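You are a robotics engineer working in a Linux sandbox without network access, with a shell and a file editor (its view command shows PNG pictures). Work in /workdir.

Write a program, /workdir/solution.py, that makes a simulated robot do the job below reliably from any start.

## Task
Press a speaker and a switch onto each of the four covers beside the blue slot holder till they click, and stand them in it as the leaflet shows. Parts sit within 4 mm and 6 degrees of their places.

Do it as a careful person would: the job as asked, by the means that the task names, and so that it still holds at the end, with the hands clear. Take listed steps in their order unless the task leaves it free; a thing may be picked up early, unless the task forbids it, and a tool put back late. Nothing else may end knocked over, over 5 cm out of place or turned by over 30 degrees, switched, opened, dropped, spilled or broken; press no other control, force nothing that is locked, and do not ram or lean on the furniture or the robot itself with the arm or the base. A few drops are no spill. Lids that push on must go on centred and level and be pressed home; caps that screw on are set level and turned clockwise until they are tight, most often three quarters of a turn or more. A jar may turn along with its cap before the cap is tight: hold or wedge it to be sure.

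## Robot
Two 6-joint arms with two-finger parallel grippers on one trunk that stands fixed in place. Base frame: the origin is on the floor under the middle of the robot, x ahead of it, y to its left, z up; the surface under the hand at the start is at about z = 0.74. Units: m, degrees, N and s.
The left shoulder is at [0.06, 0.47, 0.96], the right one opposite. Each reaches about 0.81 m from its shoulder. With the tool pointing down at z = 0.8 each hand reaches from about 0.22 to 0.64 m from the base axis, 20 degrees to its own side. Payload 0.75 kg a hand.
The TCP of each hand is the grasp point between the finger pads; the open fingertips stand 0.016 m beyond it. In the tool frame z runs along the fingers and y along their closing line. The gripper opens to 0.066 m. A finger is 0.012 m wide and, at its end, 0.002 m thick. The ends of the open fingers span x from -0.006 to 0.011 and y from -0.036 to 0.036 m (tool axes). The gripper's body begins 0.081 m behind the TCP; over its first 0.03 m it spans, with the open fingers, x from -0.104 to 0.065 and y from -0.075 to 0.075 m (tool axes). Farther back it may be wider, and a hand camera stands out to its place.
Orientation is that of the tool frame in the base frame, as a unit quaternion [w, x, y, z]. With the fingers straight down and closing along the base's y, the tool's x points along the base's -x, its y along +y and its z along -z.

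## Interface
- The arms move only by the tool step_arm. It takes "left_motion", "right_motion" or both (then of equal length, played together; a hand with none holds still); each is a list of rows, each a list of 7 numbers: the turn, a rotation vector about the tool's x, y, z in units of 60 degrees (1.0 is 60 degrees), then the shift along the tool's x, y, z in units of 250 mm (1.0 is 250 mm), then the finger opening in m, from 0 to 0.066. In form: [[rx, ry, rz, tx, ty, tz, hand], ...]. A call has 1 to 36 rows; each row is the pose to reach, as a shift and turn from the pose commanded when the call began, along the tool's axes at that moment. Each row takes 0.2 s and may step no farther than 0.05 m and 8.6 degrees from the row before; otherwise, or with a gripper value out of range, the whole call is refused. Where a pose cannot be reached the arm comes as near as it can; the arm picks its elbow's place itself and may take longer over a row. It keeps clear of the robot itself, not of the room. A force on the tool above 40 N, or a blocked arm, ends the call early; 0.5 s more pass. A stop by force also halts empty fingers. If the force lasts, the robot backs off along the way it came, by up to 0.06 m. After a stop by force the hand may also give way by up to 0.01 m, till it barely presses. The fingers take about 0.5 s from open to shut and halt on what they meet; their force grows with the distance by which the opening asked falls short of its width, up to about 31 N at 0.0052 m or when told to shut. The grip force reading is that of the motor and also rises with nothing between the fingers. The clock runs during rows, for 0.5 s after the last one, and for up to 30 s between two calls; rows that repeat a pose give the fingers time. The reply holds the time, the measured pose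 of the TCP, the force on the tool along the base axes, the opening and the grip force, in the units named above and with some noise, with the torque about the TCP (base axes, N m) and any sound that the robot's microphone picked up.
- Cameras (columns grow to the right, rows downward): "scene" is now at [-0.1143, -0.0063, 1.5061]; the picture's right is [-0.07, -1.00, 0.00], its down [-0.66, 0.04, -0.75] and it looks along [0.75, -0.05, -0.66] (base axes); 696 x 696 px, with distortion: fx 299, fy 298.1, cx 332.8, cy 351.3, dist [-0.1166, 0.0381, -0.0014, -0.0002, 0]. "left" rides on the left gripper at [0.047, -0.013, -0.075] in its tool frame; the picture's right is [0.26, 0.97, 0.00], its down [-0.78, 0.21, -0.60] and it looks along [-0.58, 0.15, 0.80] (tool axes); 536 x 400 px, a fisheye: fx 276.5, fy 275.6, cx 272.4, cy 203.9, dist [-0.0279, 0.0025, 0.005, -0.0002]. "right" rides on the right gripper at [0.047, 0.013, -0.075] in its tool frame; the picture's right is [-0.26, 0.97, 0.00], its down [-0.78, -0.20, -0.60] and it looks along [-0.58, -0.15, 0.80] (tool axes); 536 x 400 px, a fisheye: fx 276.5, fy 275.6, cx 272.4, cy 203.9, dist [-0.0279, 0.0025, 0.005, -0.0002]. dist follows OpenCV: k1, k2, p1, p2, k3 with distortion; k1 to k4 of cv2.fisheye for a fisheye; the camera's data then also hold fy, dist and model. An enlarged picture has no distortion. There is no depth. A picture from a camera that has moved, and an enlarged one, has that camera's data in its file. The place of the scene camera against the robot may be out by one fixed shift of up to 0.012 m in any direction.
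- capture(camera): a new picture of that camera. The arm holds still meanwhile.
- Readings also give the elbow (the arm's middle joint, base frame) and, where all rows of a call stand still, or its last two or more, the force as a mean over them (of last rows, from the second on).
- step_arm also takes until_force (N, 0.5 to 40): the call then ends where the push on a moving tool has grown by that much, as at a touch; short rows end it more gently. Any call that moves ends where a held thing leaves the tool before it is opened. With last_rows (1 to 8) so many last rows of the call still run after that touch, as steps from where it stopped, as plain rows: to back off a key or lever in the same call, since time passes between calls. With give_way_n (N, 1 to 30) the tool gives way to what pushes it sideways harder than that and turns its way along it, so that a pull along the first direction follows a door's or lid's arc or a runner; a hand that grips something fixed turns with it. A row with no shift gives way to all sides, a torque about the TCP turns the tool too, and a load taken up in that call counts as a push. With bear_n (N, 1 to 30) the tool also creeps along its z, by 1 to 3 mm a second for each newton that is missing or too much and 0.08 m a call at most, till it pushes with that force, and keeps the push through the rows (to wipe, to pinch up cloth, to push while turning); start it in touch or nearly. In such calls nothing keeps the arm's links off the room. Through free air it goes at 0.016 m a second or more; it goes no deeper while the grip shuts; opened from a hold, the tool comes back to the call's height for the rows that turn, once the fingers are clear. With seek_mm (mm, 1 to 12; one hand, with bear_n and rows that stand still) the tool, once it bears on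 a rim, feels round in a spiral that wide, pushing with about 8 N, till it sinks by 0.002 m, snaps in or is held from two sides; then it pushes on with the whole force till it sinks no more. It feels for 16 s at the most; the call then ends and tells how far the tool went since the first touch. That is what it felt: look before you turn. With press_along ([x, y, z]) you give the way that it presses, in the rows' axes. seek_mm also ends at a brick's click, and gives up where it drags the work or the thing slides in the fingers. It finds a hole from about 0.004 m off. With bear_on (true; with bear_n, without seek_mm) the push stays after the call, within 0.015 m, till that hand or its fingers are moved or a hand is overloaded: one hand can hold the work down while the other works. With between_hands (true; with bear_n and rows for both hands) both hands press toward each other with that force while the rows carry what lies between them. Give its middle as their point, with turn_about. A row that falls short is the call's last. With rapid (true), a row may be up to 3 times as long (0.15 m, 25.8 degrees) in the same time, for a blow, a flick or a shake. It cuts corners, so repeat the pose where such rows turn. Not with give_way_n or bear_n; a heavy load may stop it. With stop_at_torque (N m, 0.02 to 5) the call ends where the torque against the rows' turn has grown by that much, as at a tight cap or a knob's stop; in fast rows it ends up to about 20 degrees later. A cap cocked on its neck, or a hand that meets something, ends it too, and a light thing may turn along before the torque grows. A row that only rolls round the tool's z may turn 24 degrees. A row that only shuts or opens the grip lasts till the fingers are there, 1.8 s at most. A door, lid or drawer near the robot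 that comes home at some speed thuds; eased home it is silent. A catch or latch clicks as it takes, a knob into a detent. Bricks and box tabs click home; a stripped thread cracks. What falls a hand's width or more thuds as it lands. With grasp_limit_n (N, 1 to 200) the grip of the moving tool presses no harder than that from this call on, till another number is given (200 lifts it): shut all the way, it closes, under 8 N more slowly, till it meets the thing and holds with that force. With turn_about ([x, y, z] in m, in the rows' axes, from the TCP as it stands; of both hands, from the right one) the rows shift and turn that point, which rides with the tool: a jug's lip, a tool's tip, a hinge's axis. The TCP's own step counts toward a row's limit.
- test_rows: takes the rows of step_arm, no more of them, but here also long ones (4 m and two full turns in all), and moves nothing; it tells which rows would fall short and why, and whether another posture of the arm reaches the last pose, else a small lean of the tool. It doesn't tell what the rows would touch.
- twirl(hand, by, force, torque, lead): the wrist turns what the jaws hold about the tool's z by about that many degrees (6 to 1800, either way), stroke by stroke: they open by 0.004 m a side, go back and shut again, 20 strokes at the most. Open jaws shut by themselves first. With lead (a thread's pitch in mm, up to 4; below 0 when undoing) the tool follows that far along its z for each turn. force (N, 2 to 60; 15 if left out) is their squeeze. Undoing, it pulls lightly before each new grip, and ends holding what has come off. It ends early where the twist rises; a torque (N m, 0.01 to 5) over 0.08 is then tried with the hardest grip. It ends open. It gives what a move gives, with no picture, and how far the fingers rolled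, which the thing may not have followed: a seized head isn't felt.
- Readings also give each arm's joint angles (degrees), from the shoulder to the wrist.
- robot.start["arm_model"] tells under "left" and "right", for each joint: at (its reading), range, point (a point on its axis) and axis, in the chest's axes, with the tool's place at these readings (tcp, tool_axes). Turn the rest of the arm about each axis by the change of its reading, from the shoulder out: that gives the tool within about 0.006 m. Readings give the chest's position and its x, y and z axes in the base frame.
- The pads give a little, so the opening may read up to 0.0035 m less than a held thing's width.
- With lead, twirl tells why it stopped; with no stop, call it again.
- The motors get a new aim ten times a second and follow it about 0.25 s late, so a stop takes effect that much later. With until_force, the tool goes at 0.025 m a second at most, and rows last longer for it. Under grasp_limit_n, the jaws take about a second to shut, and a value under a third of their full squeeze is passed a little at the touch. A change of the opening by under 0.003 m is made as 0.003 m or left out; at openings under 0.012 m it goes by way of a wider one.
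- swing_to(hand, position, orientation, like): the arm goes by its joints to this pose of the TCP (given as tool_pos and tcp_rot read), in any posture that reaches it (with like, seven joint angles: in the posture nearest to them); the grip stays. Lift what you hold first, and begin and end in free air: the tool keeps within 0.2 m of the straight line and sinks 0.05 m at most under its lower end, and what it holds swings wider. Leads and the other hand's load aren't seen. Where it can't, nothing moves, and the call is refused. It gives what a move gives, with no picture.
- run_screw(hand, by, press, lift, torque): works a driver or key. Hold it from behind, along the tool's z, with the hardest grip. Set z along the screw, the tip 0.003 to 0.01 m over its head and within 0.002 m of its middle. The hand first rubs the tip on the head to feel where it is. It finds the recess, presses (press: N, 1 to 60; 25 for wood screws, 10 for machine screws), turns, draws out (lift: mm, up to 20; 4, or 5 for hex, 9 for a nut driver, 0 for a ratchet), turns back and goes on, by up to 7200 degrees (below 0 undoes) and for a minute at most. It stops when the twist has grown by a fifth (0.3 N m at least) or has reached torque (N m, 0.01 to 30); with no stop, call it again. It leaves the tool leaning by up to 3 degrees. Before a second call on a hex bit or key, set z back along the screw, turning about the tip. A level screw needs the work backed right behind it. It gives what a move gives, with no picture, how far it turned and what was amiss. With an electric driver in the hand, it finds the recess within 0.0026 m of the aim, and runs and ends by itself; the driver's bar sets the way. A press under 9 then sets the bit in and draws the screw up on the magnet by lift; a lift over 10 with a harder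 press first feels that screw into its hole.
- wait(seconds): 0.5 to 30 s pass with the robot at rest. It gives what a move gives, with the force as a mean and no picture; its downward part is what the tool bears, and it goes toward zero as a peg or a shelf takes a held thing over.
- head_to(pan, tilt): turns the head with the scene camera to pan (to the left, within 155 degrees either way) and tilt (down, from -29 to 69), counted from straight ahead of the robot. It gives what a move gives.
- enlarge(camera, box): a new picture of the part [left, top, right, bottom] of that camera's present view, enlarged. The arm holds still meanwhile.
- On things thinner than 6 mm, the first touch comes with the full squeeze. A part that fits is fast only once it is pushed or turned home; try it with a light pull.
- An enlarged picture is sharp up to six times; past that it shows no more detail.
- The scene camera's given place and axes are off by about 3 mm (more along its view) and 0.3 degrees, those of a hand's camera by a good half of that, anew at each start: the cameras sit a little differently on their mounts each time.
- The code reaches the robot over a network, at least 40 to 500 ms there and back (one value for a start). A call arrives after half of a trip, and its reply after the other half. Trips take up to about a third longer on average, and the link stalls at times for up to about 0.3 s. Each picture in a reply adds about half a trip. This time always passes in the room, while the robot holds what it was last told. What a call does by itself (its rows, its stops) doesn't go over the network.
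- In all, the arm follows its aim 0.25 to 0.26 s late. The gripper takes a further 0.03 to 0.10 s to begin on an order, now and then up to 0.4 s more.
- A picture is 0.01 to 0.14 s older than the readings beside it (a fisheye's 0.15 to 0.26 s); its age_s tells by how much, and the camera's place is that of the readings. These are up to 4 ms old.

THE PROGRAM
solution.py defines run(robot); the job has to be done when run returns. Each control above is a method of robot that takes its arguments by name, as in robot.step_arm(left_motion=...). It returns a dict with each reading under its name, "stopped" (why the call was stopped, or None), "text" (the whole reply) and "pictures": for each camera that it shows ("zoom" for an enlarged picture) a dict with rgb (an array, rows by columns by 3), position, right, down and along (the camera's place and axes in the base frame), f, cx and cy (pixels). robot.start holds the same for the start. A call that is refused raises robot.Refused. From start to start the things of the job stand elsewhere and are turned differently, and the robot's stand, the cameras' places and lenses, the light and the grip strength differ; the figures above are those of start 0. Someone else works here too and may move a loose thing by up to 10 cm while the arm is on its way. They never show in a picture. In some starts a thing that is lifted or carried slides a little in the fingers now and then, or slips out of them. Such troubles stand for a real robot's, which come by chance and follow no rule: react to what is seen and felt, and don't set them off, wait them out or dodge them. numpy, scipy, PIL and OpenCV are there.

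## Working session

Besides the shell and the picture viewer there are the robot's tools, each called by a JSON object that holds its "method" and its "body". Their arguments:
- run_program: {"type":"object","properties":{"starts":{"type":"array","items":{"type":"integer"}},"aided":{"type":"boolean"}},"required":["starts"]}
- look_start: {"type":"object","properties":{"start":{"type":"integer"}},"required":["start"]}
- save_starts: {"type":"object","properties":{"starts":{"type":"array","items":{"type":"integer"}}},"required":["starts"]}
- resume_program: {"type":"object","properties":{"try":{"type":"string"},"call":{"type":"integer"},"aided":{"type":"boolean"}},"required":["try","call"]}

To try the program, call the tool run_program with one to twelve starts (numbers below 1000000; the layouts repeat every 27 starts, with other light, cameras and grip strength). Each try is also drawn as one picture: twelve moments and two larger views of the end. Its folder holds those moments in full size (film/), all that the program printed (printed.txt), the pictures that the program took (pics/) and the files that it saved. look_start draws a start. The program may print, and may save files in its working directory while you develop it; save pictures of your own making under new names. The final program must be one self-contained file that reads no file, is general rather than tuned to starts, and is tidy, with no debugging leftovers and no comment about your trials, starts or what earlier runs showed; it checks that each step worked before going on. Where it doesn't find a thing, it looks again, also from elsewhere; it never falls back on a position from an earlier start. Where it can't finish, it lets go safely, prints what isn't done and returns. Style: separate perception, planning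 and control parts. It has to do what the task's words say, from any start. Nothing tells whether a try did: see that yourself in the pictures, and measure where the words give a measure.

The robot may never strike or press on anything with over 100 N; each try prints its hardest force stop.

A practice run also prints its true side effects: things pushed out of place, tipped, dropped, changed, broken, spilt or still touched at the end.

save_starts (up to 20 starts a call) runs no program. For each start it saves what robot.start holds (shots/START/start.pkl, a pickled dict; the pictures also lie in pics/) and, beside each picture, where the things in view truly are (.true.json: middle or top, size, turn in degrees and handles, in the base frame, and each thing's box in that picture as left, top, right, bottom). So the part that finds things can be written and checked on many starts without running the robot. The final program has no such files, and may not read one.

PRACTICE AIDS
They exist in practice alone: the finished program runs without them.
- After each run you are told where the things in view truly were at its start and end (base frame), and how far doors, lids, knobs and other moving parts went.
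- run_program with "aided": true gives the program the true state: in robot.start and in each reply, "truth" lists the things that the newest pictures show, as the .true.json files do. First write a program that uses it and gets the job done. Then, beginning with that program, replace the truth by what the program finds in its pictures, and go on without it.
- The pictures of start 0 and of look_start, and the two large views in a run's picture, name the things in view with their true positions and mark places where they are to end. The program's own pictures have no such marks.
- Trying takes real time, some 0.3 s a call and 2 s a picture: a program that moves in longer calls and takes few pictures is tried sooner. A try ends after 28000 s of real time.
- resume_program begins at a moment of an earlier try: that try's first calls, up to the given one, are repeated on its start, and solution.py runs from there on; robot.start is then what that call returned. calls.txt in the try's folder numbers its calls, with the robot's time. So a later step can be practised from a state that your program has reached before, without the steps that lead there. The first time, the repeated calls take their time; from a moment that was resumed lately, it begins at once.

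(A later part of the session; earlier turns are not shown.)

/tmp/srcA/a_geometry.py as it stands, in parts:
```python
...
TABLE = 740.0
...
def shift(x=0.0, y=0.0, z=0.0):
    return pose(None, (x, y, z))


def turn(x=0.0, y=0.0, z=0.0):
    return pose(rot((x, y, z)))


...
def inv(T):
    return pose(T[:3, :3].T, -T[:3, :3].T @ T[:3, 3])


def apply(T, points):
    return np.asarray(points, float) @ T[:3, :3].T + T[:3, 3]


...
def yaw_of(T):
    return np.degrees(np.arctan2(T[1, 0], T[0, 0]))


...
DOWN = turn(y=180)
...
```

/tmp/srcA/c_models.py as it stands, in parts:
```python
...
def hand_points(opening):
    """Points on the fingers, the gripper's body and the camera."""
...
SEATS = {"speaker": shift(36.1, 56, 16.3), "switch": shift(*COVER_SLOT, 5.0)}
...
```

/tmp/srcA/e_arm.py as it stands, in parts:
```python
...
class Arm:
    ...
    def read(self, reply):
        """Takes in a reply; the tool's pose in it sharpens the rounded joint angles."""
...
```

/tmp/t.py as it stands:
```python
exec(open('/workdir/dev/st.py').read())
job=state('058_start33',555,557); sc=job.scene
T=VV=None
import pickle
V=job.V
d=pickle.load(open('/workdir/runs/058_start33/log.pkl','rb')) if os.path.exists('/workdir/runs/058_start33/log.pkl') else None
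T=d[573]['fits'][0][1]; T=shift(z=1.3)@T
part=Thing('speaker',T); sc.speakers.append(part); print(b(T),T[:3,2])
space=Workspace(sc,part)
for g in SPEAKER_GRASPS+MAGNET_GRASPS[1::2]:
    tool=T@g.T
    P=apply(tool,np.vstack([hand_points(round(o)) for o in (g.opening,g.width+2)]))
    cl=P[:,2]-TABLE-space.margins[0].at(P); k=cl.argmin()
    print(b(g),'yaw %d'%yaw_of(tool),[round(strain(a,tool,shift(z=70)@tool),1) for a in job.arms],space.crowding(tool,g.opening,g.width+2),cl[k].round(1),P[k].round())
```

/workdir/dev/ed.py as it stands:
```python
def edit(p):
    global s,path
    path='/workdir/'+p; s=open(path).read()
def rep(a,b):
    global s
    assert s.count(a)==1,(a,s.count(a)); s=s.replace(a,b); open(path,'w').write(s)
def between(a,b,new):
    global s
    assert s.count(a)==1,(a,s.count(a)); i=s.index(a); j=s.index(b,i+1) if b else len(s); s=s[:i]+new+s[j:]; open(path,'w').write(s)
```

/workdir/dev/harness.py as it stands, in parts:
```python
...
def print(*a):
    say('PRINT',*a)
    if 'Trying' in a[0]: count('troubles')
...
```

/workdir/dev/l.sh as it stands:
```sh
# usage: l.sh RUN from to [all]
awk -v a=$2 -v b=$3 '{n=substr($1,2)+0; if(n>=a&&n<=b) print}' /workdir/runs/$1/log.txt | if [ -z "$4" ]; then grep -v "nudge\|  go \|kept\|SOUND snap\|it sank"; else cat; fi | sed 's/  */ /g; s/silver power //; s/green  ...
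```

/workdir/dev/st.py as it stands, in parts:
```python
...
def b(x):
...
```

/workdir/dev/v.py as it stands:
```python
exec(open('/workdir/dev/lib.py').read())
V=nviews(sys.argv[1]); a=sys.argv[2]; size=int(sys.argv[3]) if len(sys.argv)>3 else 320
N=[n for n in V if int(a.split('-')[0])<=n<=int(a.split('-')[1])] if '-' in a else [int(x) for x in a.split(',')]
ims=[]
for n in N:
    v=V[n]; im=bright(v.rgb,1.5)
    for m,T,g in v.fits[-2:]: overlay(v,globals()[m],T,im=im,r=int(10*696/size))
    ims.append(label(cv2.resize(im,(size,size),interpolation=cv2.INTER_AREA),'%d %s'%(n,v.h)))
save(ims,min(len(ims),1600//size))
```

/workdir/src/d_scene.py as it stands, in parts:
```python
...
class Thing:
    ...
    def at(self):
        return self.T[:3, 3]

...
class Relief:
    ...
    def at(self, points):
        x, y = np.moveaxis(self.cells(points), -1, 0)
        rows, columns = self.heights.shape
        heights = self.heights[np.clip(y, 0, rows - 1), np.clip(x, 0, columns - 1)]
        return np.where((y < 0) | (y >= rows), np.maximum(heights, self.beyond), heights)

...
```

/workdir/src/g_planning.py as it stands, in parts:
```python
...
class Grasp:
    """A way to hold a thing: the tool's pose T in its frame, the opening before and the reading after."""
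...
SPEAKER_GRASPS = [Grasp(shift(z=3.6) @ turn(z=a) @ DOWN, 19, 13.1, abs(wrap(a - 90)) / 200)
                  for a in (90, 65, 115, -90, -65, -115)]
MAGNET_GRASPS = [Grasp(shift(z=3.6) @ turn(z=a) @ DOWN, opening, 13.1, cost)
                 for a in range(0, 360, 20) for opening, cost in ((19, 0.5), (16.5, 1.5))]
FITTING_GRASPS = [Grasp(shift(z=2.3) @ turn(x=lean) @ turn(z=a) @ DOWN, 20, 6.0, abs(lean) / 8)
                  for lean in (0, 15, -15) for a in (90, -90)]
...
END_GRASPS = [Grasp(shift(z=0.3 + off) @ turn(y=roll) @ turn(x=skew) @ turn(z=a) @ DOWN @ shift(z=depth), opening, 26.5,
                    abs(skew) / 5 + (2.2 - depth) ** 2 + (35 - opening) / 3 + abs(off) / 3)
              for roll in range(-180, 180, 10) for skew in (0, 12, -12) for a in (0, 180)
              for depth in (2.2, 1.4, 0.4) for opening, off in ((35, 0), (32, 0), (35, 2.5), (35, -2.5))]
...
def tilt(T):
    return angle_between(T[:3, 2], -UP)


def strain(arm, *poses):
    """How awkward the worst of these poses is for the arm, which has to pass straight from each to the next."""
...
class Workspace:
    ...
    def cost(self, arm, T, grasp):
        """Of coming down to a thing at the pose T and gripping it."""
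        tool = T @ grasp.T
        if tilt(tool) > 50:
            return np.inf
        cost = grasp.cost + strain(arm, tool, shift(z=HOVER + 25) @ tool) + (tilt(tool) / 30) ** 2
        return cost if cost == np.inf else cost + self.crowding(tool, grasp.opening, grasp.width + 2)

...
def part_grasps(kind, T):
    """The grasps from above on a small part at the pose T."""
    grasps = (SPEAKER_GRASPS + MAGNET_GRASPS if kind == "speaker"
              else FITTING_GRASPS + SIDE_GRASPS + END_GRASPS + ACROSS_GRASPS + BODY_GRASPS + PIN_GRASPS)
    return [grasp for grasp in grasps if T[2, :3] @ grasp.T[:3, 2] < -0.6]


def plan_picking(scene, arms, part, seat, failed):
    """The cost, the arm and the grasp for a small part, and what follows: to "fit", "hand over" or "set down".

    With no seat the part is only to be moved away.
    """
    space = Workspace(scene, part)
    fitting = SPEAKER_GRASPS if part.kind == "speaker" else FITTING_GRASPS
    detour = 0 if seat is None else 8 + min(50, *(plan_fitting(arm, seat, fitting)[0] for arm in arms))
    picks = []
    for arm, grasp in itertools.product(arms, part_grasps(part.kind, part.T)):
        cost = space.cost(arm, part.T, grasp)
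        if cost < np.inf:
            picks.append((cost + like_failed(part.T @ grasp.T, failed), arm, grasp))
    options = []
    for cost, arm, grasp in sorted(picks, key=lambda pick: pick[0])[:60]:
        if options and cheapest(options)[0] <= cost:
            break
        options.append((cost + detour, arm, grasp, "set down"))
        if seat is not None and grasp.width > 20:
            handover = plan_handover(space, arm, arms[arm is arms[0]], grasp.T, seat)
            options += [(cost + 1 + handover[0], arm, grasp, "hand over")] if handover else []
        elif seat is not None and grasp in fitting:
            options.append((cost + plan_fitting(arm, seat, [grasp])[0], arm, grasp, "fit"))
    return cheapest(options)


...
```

```bash
cd /workdir; cat > /tmp/e.py <<'EOF'
exec(open('/workdir/dev/ed.py').read())
edit('src/g_planning.py')
rep('''FITTING_GRASPS = [''','''RIM_GRASPS = [Grasp(shift(z=1.5) @ turn(z=a) @ turn(y=lean) @ DOWN @ shift(z=depth), 29, 22.4, 4 - depth)
              for a in range(0, 360, 20) for lean in (0, 12, -12, 24, -24, 36, -36) for depth in (2.0, 0.7)]
FITTING_GRASPS = [''')
rep('''(SPEAKER_GRASPS + MAGNET_GRASPS if kind''','''(SPEAKER_GRASPS + MAGNET_GRASPS + RIM_GRASPS if kind''')
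rep('''        if seat is not None and grasp.width > 20:''','''        if seat is not None and grasp in END_GRASPS:''')
EOF
python3 /tmp/e.py; cat dev/lib.py | head -20; cat >> /tmp/t.py <<'EOF'
print(b(plan_picking(sc,job.arms,part,job.scene.covers[0].T@SEATS['speaker'],[])))
for g in RIM_GRASPS:
    c=space.cost(job.left,T,g)
    if c<np.inf: print(b(g),c,yaw_of(T@g.T),tilt(T@g.T))
EOF
python3 /tmp/t.py | tail -n +26; sh mk.sh x42 >/dev/null
```

```text
import pickle,glob,json,sys,os,time
for _f in sorted(glob.glob('/workdir/src/*.py')): exec(compile(open(_f).read(),_f,'exec'))
np.set_printoptions(precision=2,suppress=True,linewidth=220)
def plot(series,w=400,h=300,title=''):
    im=np.full((h,w,3),255,np.uint8); X=np.concatenate([s[0] for s in series]);Y=np.concatenate([s[1] for s in series])
    x0,x1,y0,y1=X.min(),X.max()+1e-9,Y.min(),Y.max()+1e-9
    for k,(x,y) in enumerate(series):
        P=np.c_[10+(np.array(x)-x0)/(x1-x0)*(w-20),h-10-(np.array(y)-y0)/(y1-y0)*(h-35)].astype(np.int32); c=[(200,0,0),(0,130,0),(0,0,220),(0,0,0),(200,120,0),(150,0,150)][k%6]
        cv2.polylines(im,[P],False,c,1,cv2.LINE_AA)
        for p in P: cv2.circle(im,tuple(p),2,c,-1)
    cv2.putText(im,'%s x %.2f..%.2f y %.2f..%.2f'%(title,x0,x1,y0,y1),(5,15),0,0.45,(0,0,0)); return im
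def save(ims,cols=3,f='/tmp/m.png',size=None):
    if size: ims=[cv2.resize(i,(size,i.shape[0]*size//i.shape[1]),interpolation=cv2.INTER_AREA) for i in ims]
    h=max(i.shape[0] for i in ims); w=max(i.shape[1] for i in ims); cols=min(cols,len(ims))
    W=np.zeros((h*((len(ims)+cols-1)//cols),w*cols,3),np.uint8)
    for k,i in enumerate(ims): W[k//cols*h:k//cols*h+i.shape[0],k%cols*w:k%cols*w+i.shape[1]]=i
    cv2.imwrite(f,W[:,:,::-1])
def bright(rgb,g=1.8): return (255*np.clip(rgb/255.*g,0,1)**.7).astype(np.uint8)
def dots(im,pts,col=(255,0,0),scale=1,r=10):
    for p in pts:
None
```

```bash
cd /workdir; cat >> /tmp/t.py <<'EOF'
for g in RIM_GRASPS:
    tool=T@g.T
    if tool[0,2]<-0.12: continue
    if tilt(tool)>25: continue
    P=apply(tool,np.vstack([hand_points(round(o)) for o in (g.opening,g.width+2)]))
    cl=P[:,2]-TABLE-space.margins[0].at(P); k=cl.argmin()
    print(b(g),'yaw %d tilt %d'%(yaw_of(tool),tilt(tool)),[round(strain(a,tool,shift(z=70)@tool),1) for a in job.arms],cl[k].round(1),P[k].round(),apply(inv(tool),P[k]).round())
print(b(job.holder))
EOF
python3 /tmp/t.py | tail -n +27
```

```text
G(w22.4 o29 t24 c2.0) yaw -38 tilt 17 [np.float64(0.8), inf] -60.9 [491. 189. 826.] [ 65. -75. -81.]
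G(w22.4 o29 t24 c3.3) yaw -38 tilt 17 [np.float64(0.8), inf] -59.7 [491. 190. 827.] [ 65. -75. -81.]
G(w22.4 o29 t24 c2.0) yaw -20 tilt 10 [np.float64(2.5), inf] -1.1 [383. 135. 745.] [-2. 12. 16.]
G(w22.4 o29 t24 c3.3) yaw -20 tilt 10 [np.float64(2.5), inf] 0.2 [383. 135. 746.] [-2. 12. 16.]
G(w22.4 o29 t36 c2.0) yaw -18 tilt 19 [np.float64(1.9), inf] -2.0 [383. 134. 744.] [-2. 12. 16.]
G(w22.4 o29 t36 c3.3) yaw -18 tilt 19 [np.float64(1.8), inf] -0.8 [383. 135. 745.] [-2. 12. 16.]
G(w22.4 o29 t24 c2.0) yaw -2 tilt 3 [np.float64(0.3), inf] -2.3 [386. 131. 744.] [-2. 14. 16.]
G(w22.4 o29 t24 c3.3) yaw -2 tilt 3 [np.float64(0.3), inf] -1.0 [386. 131. 745.] [-2. 14. 16.]
G(w22.4 o29 t36 c2.0) yaw -1 tilt 15 [np.float64(0.2), inf] -1.6 [386. 132. 744.] [-2. 12. 14.]
G(w22.4 o29 t36 c3.3) yaw -1 tilt 15 [np.float64(0.2), inf] -2.0 [387. 130. 744.] [-2. 14. 16.]
G(w22.4 o29 t24 c2.0) yaw 15 tilt 6 [np.float64(0.2), inf] -1.7 [383. 156. 744.] [ -2. -14.  16.]
G(w22.4 o29 t24 c3.3) yaw 15 tilt 6 [np.float64(0.2), inf] -0.4 [383. 156. 746.] [ -2. -14.  16.]
G(w22.4 o29 t36 c2.0) yaw 14 tilt 16 [np.float64(0.2), inf] -2.4 [383. 159. 744.] [ -2. -16.  16.]
G(w22.4 o29 t36 c3.3) yaw 14 tilt 16 [np.float64(0.2), inf] -1.4 [384. 156. 745.] [ -2. -14.  16.]
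G(w22.4 o29 t24 c2.0) yaw 34 tilt 13 [np.float64(0.2), inf] -17.5 [487.  98. 830.] [ 65.  75. -81.]
G(w22.4 o29 t24 c3.3) yaw 34 tilt 13 [np.float64(0.2), inf] -16.2 [487.  97. 831.] [ 65.  75. -81.]
G(w22.4 o29 t36 c2.0) yaw 31 tilt 21 [np.float64(0.2), inf] -1.6 [381. 152. 744.] [ -2. -12.  16.]
G(w22.4 o29 t36 c3.3) yaw 31 tilt 21 [np.float64(0.2), inf] -0.4 [381. 152. 746.] [ -2. -12.  16.]
G(w22.4 o29 t24 c2.0) yaw 141 tilt 17 [np.float64(0.0), inf] -66.7 [494. 187. 826.] [-62.  75. -81.]
G(w22.4 o29 t24 c3.3) yaw 141 tilt 17 [np.float64(0.0), inf] -65.5 [494. 188. 828.] [-62.  75. -81.]
G(w22.4 o29 t24 c2.0) yaw 159 tilt 10 [np.float64(0.0), inf] -58.9 [497. 200. 834.] [-83.  75. -81.]
G(w22.4 o29 t24 c3.3) yaw 159 tilt 10 [np.float64(0.0), inf] -57.7 [497. 201. 836.] [-83.  75. -81.]
G(w22.4 o29 t36 c2.0) yaw 161 tilt 19 [np.float64(1.0), inf] -39.1 [495. 204. 854.] [-104.   75.  -81.]
G(w22.4 o29 t36 c3.3) yaw 161 tilt 19 [np.float64(0.9), inf] -37.9 [495. 205. 855.] [-104.   75.  -81.]
G(w22.4 o29 t24 c2.0) yaw 177 tilt 3 [np.float64(0.1), inf] -50.2 [497. 219. 843.] [-104.   75.  -81.]
G(w22.4 o29 t24 c3.3) yaw 177 tilt 3 [np.float64(0.1), inf] -48.9 [497. 219. 844.] [-104.   75.  -81.]
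G(w22.4 o29 t36 c2.0) yaw 178 tilt 15 [np.float64(0.1), inf] -1.5 [386. 132. 745.] [  9. -12.  14.]
G(w22.4 o29 t36 c3.3) yaw 178 tilt 15 [np.float64(0.1), inf] -2.0 [387. 130. 744.] [  8. -14.  16.]
G(w22.4 o29 t24 c2.0) yaw -164 tilt 6 [np.float64(0.1), inf] -51.3 [506. 113. 842.] [-104.  -54.  -81.]
G(w22.4 o29 t24 c3.3) yaw -164 tilt 6 [np.float64(0.1), inf] -50.0 [506. 113. 843.] [-104.  -54.  -81.]
G(w22.4 o29 t36 c2.0) yaw -165 tilt 16 [np.float64(0.2), inf] -26.2 [484. 105. 861.] [-104.  -54.  -81.]
G(w22.4 o29 t36 c3.3) yaw -165 tilt 16 [np.float64(0.2), inf] -25.0 [484. 105. 862.] [-104.  -54.  -81.]
G(w22.4 o29 t24 c2.0) yaw -145 tilt 13 [np.float64(0.2), inf] -56.8 [525. 123. 835.] [-104.  -75.  -81.]
G(w22.4 o29 t24 c3.3) yaw -145 tilt 13 [np.float64(0.2), inf] -55.6 [525. 123. 836.] [-104.  -75.  -81.]
G(w22.4 o29 t36 c2.0) yaw -148 tilt 21 [np.float64(0.2), inf] -37.3 [478. 113. 850.] [-83. -54. -81.]
G(w22.4 o29 t36 c3.3) yaw -148 tilt 21 [np.float64(0.2), inf] -36.1 [478. 112. 851.] [-83. -54. -81.]
<[499.1 159.  740. ] -89>
```

```bash
cd /workdir; cat > /tmp/e.py <<'EOF'
exec(open('/workdir/dev/ed.py').read())
edit('src/g_planning.py')
between('''RIM_GRASPS = [''','''FITTING_GRASPS = [''','''RIM_GRASPS = [Grasp(shift(z=1.5) @ turn(z=a) @ turn(y=lean) @ DOWN @ shift(off, 0, depth), 29, 22.4,
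                    4 - depth + abs(off) / 3)
              for a in range(0, 360, 20) for lean in (0, 20, -20) for off in (0, 3, -3) for depth in (2.0, 0.7)]
''')
EOF
python3 /tmp/e.py; python3 /tmp/t.py | tail -n +26 | grep -v "yaw"; sh mk.sh x42 >/dev/null
```

```text
(13.40 left G(w22.4 o29 t20 c4.3) set down)
G(w22.4 o29 t20 c3.0) 5.692137465437983 -2.4518219715732306 2.3804889594183294
G(w22.4 o29 t20 c4.3) 4.992130443358127 -2.4518219715732306 2.3804889594183294
G(w22.4 o29 t20 c3.0) 5.665126692808412 16.32683441809605 4.847005471042062
G(w22.4 o29 t20 c4.3) 6.965133934623601 16.32683441809605 4.847005471042062
<[499.1 159.  740. ] -89>
```

```bash
cd /workdir; rm -f dev/short; grep -n "kept k\|SURVEY\|rouble\|STAND" runs/054_start23/log.txt | cut -c1-200 | sed -n 1,24p
```

```text
4:[13 14s] SURVEY 0 [] (cover<[ 592.  -316.8  740. ] 23> cover<[ 435.3 -117.3  740. ] 0> cover<[ 382.2 -314.2  740. ] -132> cover<[610.6 -98.9 740. ] -88>) (board<[398.9  52.1 740. ] -87>) speakers [4
27:[39 58s] kept k39 advance
28:[41 58s] SURVEY 0 [] (cover<[ 435.2 -125.   740. ] 0> cover<[ 592.  -324.5  740. ] 24> cover<[ 382.2 -321.9  740. ] -132> cover<[ 610.6 -106.6  740. ] -88>) (board<[398.9  44.4 740. ] -87>) speaker
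58:[60 106s] kept k60 advance
60:[64 110s] SURVEY 0 [] (cover<[ 435.2 -125.   740. ] 0> cover<[ 382.2 -321.9  740. ] -132> cover<[ 592.  -324.5  740. ] 24> cover<[ 610.6 -106.6  740. ] -88>) (board<[398.9  44.3 740. ] -87>) speake
81:[78 136s] kept k78 fit_part
110:[99 172s] kept k99 fit_part
171:[146 273s] kept k146 advance
173:[150 277s] SURVEY 0 ['speaker', 'switch'] (cover<[ 382.2 -321.9  740. ] -132> cover<[ 592.  -324.6  740. ] 24> cover<[ 610.6 -106.6  740. ] -88> cover<[ 357.1 -100.3  740. ] 80>) (board<[398.9  44
176:[152 285s] kept k152 advance
177:[154 285s] SURVEY 0 ['speaker', 'switch'] (cover<[ 382.2 -321.9  740. ] -132> cover<[ 592.  -324.5  740. ] 24> cover<[ 610.6 -106.6  740. ] -88> cover<[ 357.1 -100.3  740. ] 80>) (board<[398.9  44
180:[156 292s] kept k156 advance
181:[158 292s] SURVEY 0 ['speaker', 'switch'] (cover<[ 592.  -324.5  740. ] 24> cover<[ 382.2 -321.9  740. ] -132> cover<[ 610.6 -106.6  740. ] -88> cover<[ 357.1 -100.3  740. ] 80>) (board<[398.9  44
184:[160 299s] kept k160 advance
185:[162 299s] SURVEY 0 ['speaker', 'switch'] (cover<[ 382.2 -321.9  740. ] -132> cover<[ 592.  -324.5  740. ] 24> cover<[ 610.6 -106.6  740. ] -88> cover<[ 357.1 -100.3  740. ] 80>) (board<[398.9  44
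188:[164 306s] kept k164 advance
189:[166 306s] SURVEY 0 ['speaker', 'switch'] (cover<[ 592.  -324.5  740. ] 24> cover<[ 382.2 -321.9  740. ] -132> cover<[ 610.6 -106.6  740. ] -88> cover<[ 357.1 -100.3  740. ] 80>) (board<[398.9  44
192:[168 314s] kept k168 advance
193:[170 314s] SURVEY 0 ['speaker', 'switch'] (cover<[ 592.  -324.5  740. ] 24> cover<[ 382.2 -321.9  740. ] -132> cover<[ 610.6 -106.6  740. ] -88> cover<[ 357.1 -100.3  740. ] 80>) (board<[398.9  44
196:[172 321s] kept k172 advance
197:[174 321s] SURVEY 0 ['speaker', 'switch'] (cover<[ 382.2 -321.9  740. ] -132> cover<[ 592.  -324.5  740. ] 24> cover<[ 610.6 -106.6  740. ] -88> cover<[ 357.1 -100.3  740. ] 80>) (board<[398.9  44
200:[176 328s] kept k176 advance
201:[178 328s] SURVEY 0 ['speaker', 'switch'] (cover<[ 592.  -324.5  740. ] 24> cover<[ 382.2 -321.9  740. ] -132> cover<[ 610.6 -106.6  740. ] -88> cover<[ 357.1 -100.3  740. ] 80>) (board<[398.9  44
204:[180 336s] kept k180 advance
```

{"method": "resume_program", "body": {"try": "runs/054_start33", "call": 555}}

```text
start 33: the program ran to its end; ended at 1650 s after 246 calls; force stops 0; side effects: none; picture: runs/059_start33/film.png
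truly, at the start (base frame, m): bare safe cover middle [0.344, -0.006, 0.749], turned -93.0 degrees; bare safe cover middle [0.332, -0.153, 0.749], turned -88.0 degrees; bare safe cover middle [0.541, -0.026, 0.749], turned -129.0 degrees; bare safe cover middle [0.563, -0.238, 0.749], turned 68.0 degrees; green safe speaker middle [0.36, 0.219, 0.756], turned -85.0 degrees; silver power switch middle [0.299, 0.205, 0.749], turned 175.0 degrees; green safe speaker middle [0.363, 0.183, 0.756], turned -85.0 degrees; silver power switch middle [0.252, 0.284, 0.743], turned -168.0 degrees; green safe speaker middle [0.366, 0.147, 0.756], turned -85.0 degrees; silver power switch middle [0.311, 0.096, 0.752], turned -81.0 degrees; green safe speaker middle [0.369, 0.111, 0.756], turned -85.0 degrees; silver power switch middle [0.258, 0.1, 0.743], turned 21.0 degrees; white parts board middle [0.342, 0.163, 0.747], turned -85.0 degrees; grey tray middle [0.365, 0.355, 0.751], turned -90.0 degrees; green circuit board middle [0.485, -0.417, 0.752], turned -90.0 degrees
truly, at the end (base frame, m): bare safe cover middle [0.576, 0.161, 0.821], turned -90.0 degrees; bare safe cover middle [0.531, 0.16, 0.821], turned -90.0 degrees; bare safe cover middle [0.352, -0.023, 0.749], turned 140.0 degrees; bare safe cover middle [0.486, 0.162, 0.821], turned -90.0 degrees; green safe speaker middle [0.492, 0.126, 0.878], turned -90.0 degrees; silver power switch middle [0.486, 0.117, 0.813], turned -90.0 degrees; green safe speaker middle [0.266, 0.109, 0.743], turned -175.0 degrees; silver power switch middle [0.252, 0.284, 0.743], turned -168.0 degrees; green safe speaker middle [0.537, 0.124, 0.878], turned -91.0 degrees; green safe speaker middle [0.582, 0.125, 0.878],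 turned -90.0 degrees; white parts board middle [0.342, 0.162, 0.747], turned -85.0 degrees; grey tray middle [0.365, 0.355, 0.751], turned -90.0 degrees; green circuit board middle [0.485, -0.417, 0.752], turned -90.0 degrees; red door shell middle [0.485, -0.584, 0.748], turned -90.0 degrees; number five key middle [0.603, -0.538, 0.751], turned -90.0 degrees; number zero key middle [0.603, -0.571, 0.751], turned -90.0 degrees
```

```bash
cd /workdir; W=200 sh dev/l.sh 059_start33 571 900
```

```text
[571 1171s] EXAMINE speaker<[391.2 142.2 743. ] 0>
[575 1179s] find speaker 573 575 0.46 163 [ 1.2 2.27 -0.46] z [0.35 0.01 0.94] yaw 96 tilt 20 knob 0.00
[575 1179s] settle 1.3 [-0. 1.3 0. 0. 0. -0.2]
[575 1179s] EXAMINE -> True cpu 2.4
[575 1179s] plan_picking -> (14.08 left G(w22.4 o29 t20 c3.0) set down) cpu 0.2
[575 1179s] COME_TO left speaker<[391.4 144.4 744. ] 96> G(w22.4 o29 t20 c3.0)
[577 1186s] fit 577 speaker 0.34 63 off [-0.1 -0.3 -1.3 -0.6 -0.4 -0. ]
[579 1189s] fit 579 speaker 0.29 52 off [-0.5 -0.1 0.2 -0.4 -0.2 -0.1]
[580 1192s] settle left [-0.4 0.5 1.5] F [-2.3 2.4 -1.5]
[582 1196s] settle left [ 1. -2.7 0.3] F [ 0.1 -0.2 -1.6]
[584 1201s] settle left [ 0.4 -0.4 -0.7] F [ 5.3 -5.4 -1.4]
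[586 1205s] settle left [ 0.7 -0.1 1.2] F [-3.5 3.3 -0.7]
[586 1205s] approach left 1.20 0.90 calls 7 err [0.3 0.5 1.3] own 
[586 1205s] TAKE left speaker<[391.7 144. 743.1] 101> G(w22.4 o29 t20 c3.0) 15
[587 1207s] grip left (0, 15) -> 21.80 sag [ 0.1 -0.1 0.9]
[589 1209s] fit 589 speaker 0.40 64 off [ 0.1 0.6 -1.1 -2.3 -0.9 -1.3]
[589 1209s] SET_DOWN left ()
[589 1209s] LAY left <[264. 108. 740.8] -149> 30.80
[590 1214s] STOP stopped in row 15 (left hand): the held thing left the tool; the commanded pose is now the measured one
[590 1214s] PRINT Trying again: left arm: stopped in row 15 (left hand): the held thing left the tool; the commanded pose is now the measured one.
[590 1214s] RECOVER
[593 1218s] grip left (12.0,) -> 12.00 sag [ 0.1 -0. 0.1]
[599 1226s] SURVEY 3 [] (cover<[348.9 -23.6 740. ] 139>) (board<[338.6 161.5 740. ] -84>) speakers switches [247. 283. 745.]
[599 1226s] plan_next_cover -> (bring cover<[348.9 -23.6 740. ] 139> <[348.9 -23.6 740. ] 139> None None) cpu 0.9
[599 1226s] FIT_PART cover<[348.9 -23.6 740. ] 139> speaker
[613 1259s] EXAMINE speaker<[294.2 123.2 743. ] 0>
[617 1266s] find speaker 615 617 0.00 0 NONE
[621 1275s] find speaker 619 621 0.00 0 NONE
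[621 1275s] EXAMINE -> False cpu 4.3
[621 1275s] PRINT Trying again: no part can be picked.
[621 1275s] RECOVER
[623 1280s] grip left (49.9,) -> 49.90 sag [-0. -0.2 0. ]
[630 1289s] SURVEY 3 [] (cover<[348.9 -23.6 740. ] 139>) (board<[338.6 161.5 740. ] -84>) speakers switches [247. 283. 745.]
[630 1289s] plan_next_cover -> (bring cover<[348.9 -23.6 740. ] 139> <[348.9 -23.6 740. ] 139> None None) cpu 0.9
[630 1289s] FIT_PART cover<[348.9 -23.6 740. ] 139> speaker
[644 1321s] EXAMINE speaker<[294.2 123.2 743. ] 0>
[648 1328s] find speaker 646 648 0.42 154 [-0.29 -0.12 2.81] z [-0.55 -0.05 0.84] yaw 106 tilt 33 knob 0.00
[648 1328s] settle 0.0 [ 1.4 1.7 0. 0. 0. -0.2]
[648 1328s] EXAMINE -> True cpu 2.1
[648 1328s] plan_picking -> (4.98 left G(w13.1 o19 t0 c0.8) fit) cpu 0.2
[648 1328s] COME_TO left speaker<[295.5 123.2 746.3] 106> G(w13.1 o19 t0 c0.8)
[649 1336s] SHORT [('left hand out of reach, approached as far as the arm can', "row 20 (row 20: the arm would meet the robot's body; short by 0.003 m and 0.0 degrees)")]
[651 1338s] PRINT Trying again: the left arm does not get to [269. 120. 794.].
[651 1338s] RECOVER
[653 1341s] grip left (31.0,) -> 31.00 sag [-0. -0.1 0.1]
[660 1350s] SURVEY 3 [] (cover<[348.9 -23.6 740. ] 139>) (board<[338.6 161.5 740. ] -84>) speakers switches [247. 283. 745.]
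[660 1350s] plan_next_cover -> (bring cover<[348.9 -23.6 740. ] 139> <[348.9 -23.6 740. ] 139> None None) cpu 0.9
[660 1350s] FIT_PART cover<[348.9 -23.6 740. ] 139> speaker
[674 1382s] EXAMINE speaker<[386.5 264.9 743. ] 0>
[678 1391s] find speaker 676 678 0.00 0 NONE
[682 1403s] find speaker 680 682 0.00 0 NONE
[682 1403s] EXAMINE -> False cpu 3.8
[682 1403s] EXAMINE speaker<[294.1 123.2 743. ] 0>
[686 1414s] find speaker 684 686 0.40 149 [-0.37 -0.17 2.41] z [-0.55 -0.05 0.84] yaw 93 tilt 33 knob 0.00
[686 1414s] settle 0.2 [ 1.3 1.5 0. 0. 0. -0. ]
[686 1414s] EXAMINE -> True cpu 2.2
[686 1414s] plan_picking -> (7.85 left G(w13.1 o19 t0 c0.9) fit) cpu 0.2
[686 1414s] COME_TO left speaker<[295.4 123.2 746.1] 93> G(w13.1 o19 t0 c0.9)
[687 1421s] SHORT [('left hand out of reach, approached as far as the arm can', "row 19 (row 19: the arm would meet the robot's body; short by 0.005 m and 1.0 degrees)")]
[689 1424s] PRINT Trying again: the left arm does not get to [269. 121. 794.].
[689 1424s] RECOVER
[691 1426s] grip left (31.0,) -> 31.00 sag [ 0. -0.1 0.2]
[698 1436s] SURVEY 3 [] (cover<[348.9 -23.6 740. ] 139>) (board<[338.6 161.5 740. ] -84>) speakers switches [247. 283. 745.]
[698 1436s] plan_next_cover -> (bring cover<[348.9 -23.6 740. ] 139> <[348.9 -23.6 740. ] 139> None None) cpu 1.0
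[698 1436s] FIT_PART cover<[348.9 -23.6 740. ] 139> speaker
[712 1468s] EXAMINE speaker<[294.2 123.2 743. ] 0>
[716 1475s] find speaker 714 716 0.41 150 [-0.42 -0.18 2.48] z [-0.55 -0.05 0.84] yaw 96 tilt 33 knob 0.00
[716 1475s] settle 0.1 [ 1.4 1.6 0. 0. 0. -0.1]
[716 1475s] EXAMINE -> True cpu 2.2
[716 1475s] plan_picking -> (11.42 left G(w13.1 o19 t0 c0.8) fit) cpu 0.2
[716 1475s] COME_TO left speaker<[295.4 123.2 746.1] 96> G(w13.1 o19 t0 c0.8)
[717 1483s] SHORT [('left hand out of reach, approached as far as the arm can', "row 19 (row 19: the arm would meet the robot's body; short by 0.009 m and 1.0 degrees)")]
[719 1484s] fit 719 speaker 0.42 77 off [-0.7 -0. -0.3 0.1 0. -0.7]
[720 1486s] SHORT [('left hand out of reach, approached as far as the arm can', "row 4 (row 4: the arm would meet the robot's body; short by 0.002 m and 5.0 degrees)")]
[722 1488s] fit 722 speaker 0.41 76 off [ 0.1 -0.1 0.2 0.1 -0. -2.4]
[723 1490s] SHORT [('left hand out of reach, approached as far as the arm can', "row 1 (row 1: the arm would meet the robot's body; short by 0.004 m and 1.0 degrees)")]
[725 1492s] SHORT [('left hand out of reach, approached as far as the arm can', "row 2 (row 2: the arm would meet the robot's body; short by 0.003 m and 0.0 degrees)")]
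[726 1493s] settle left [-18.8 -9.3 35. ] F [ 0.6 0.4 -1.6]
[726 1493s] approach left 1.20 0.90 calls 4 err [-18.8 -9.3 35. ] own 
[726 1493s] PRINT Trying again: the left hand is held up short of [288. 120. 764.].
[726 1493s] RECOVER
[728 1496s] grip left (31.0,) -> 31.00 sag [ 0.1 -0.3 0.3]
[735 1505s] SURVEY 3 [] (cover<[348.9 -23.6 740. ] 139>) (board<[338.6 161.5 740. ] -84>) speakers switches [247. 283. 745.]
[735 1505s] plan_next_cover -> (bring cover<[348.9 -23.6 740. ] 139> <[348.9 -23.6 740. ] 139> None None) cpu 0.8
[735 1505s] FIT_PART cover<[348.9 -23.6 740. ] 139> speaker
[745 1528s] EXAMINE speaker<[384.1 93.6 745.7] -136>
[751 1542s] find speaker 749 751 0.00 0 NONE
[755 1552s] find speaker 753 755 0.00 0 NONE
[755 1552s] EXAMINE -> False cpu 4.0
[755 1552s] EXAMINE speaker<[294.1 123.2 743. ] 0>
[759 1560s] find speaker 757 759 0.43 159 [-0.04 -0.5 2.13] z [-0.55 -0.05 0.84] yaw 69 tilt 33 knob -0.01
[759 1560s] settle 0.4 [ 1.6 1.9 0. 0. 0. -0. ]
[759 1560s] EXAMINE -> True cpu 1.9
[759 1560s] plan_picking -> (11.84 left G(w22.4 o29 t20 c2.0) set down) cpu 0.2
[759 1560s] COME_TO left speaker<[295.7 122.8 746.1] 69> G(w22.4 o29 t20 c2.0)
[761 1568s] fit 761 speaker 0.35 65 off [-0.2 0.2 0.3 -0.2 0. 2.4]
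[763 1572s] fit 763 speaker 0.29 53 off [-0.2 -0.1 -0.2 -0. -0.4 -1.8]
[765 1578s] settle left [ 0.1 -0.9 1.1] F [-1.8 3.4 -0.5]
[767 1583s] settle left [-0.3 0.8 1. ] F [-0.6 2. -1.2]
[767 1583s] approach left 1.20 0.90 calls 4 err [-0.4 1.3 0.5] own 
[767 1583s] TAKE left speaker<[295.3 122.6 746. ] 59> G(w22.4 o29 t20 c2.0) 15
[768 1584s] grip left (0, 15) -> 21.90 sag [ 0.9 -0.4 0.3]
[770 1586s] fit 770 speaker 0.37 59 off [ 0.1 -0. -0. 2.3 -0.4 -1.2]
[770 1586s] SET_DOWN left ()
[770 1586s] LAY left <[264. 108. 743.5] -120> 30.90
[773 1595s] settle left [ 0.3 -1.4 0.9] F [ 0.3 0.5 -0.7]
[773 1595s] approach left 3 8 calls 2 err [ 0.3 -1.4 0.9] own [1.1 1. 0.9]
[774 1596s] grip left (30.9,) -> 30.90 sag [ 0. -0.1 0.2]
[775 1599s] FIT_PART -> False cpu 9.4
[779 1603s] SURVEY 3 [] (cover<[348.9 -23.6 740. ] 139>) (board<[338.6 161.5 740. ] -84>) speakers switches [247. 283. 745.]
[779 1603s] plan_next_cover -> (bring cover<[348.9 -23.6 740. ] 139> <[348.9 -23.6 740. ] 139> None None) cpu 0.8
[779 1603s] FIT_PART cover<[348.9 -23.6 740. ] 139> speaker
[793 1634s] EXAMINE speaker<[262. 108. 743.] 0>
[797 1642s] find speaker 795 797 0.00 0 NONE
[801 1650s] find speaker 799 801 0.00 0 NONE
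[801 1650s] EXAMINE -> False cpu 3.7
[801 1650s] PRINT Trying again: no part can be picked.
[801 1650s] PRINT ABORT troubles
[801 1650s] END cpu 73.25
```

```bash
cd /workdir; python3 dev/v.py 059_start33 589,615,617,646,648,761,763,770,779,795,797,799 330; grep -h "robot's body" runs/0[3-5]*/log.txt | wc -l; grep -l "robot's body" runs/0[3-5]*/log.txt
```

```text
32
runs/034_start0/log.txt
runs/036_start6/log.txt
runs/047_start6/log.txt
runs/048_start6/log.txt
runs/049_start14/log.txt
runs/049_start16/log.txt
runs/054_start24/log.txt
runs/059_start33/log.txt
```

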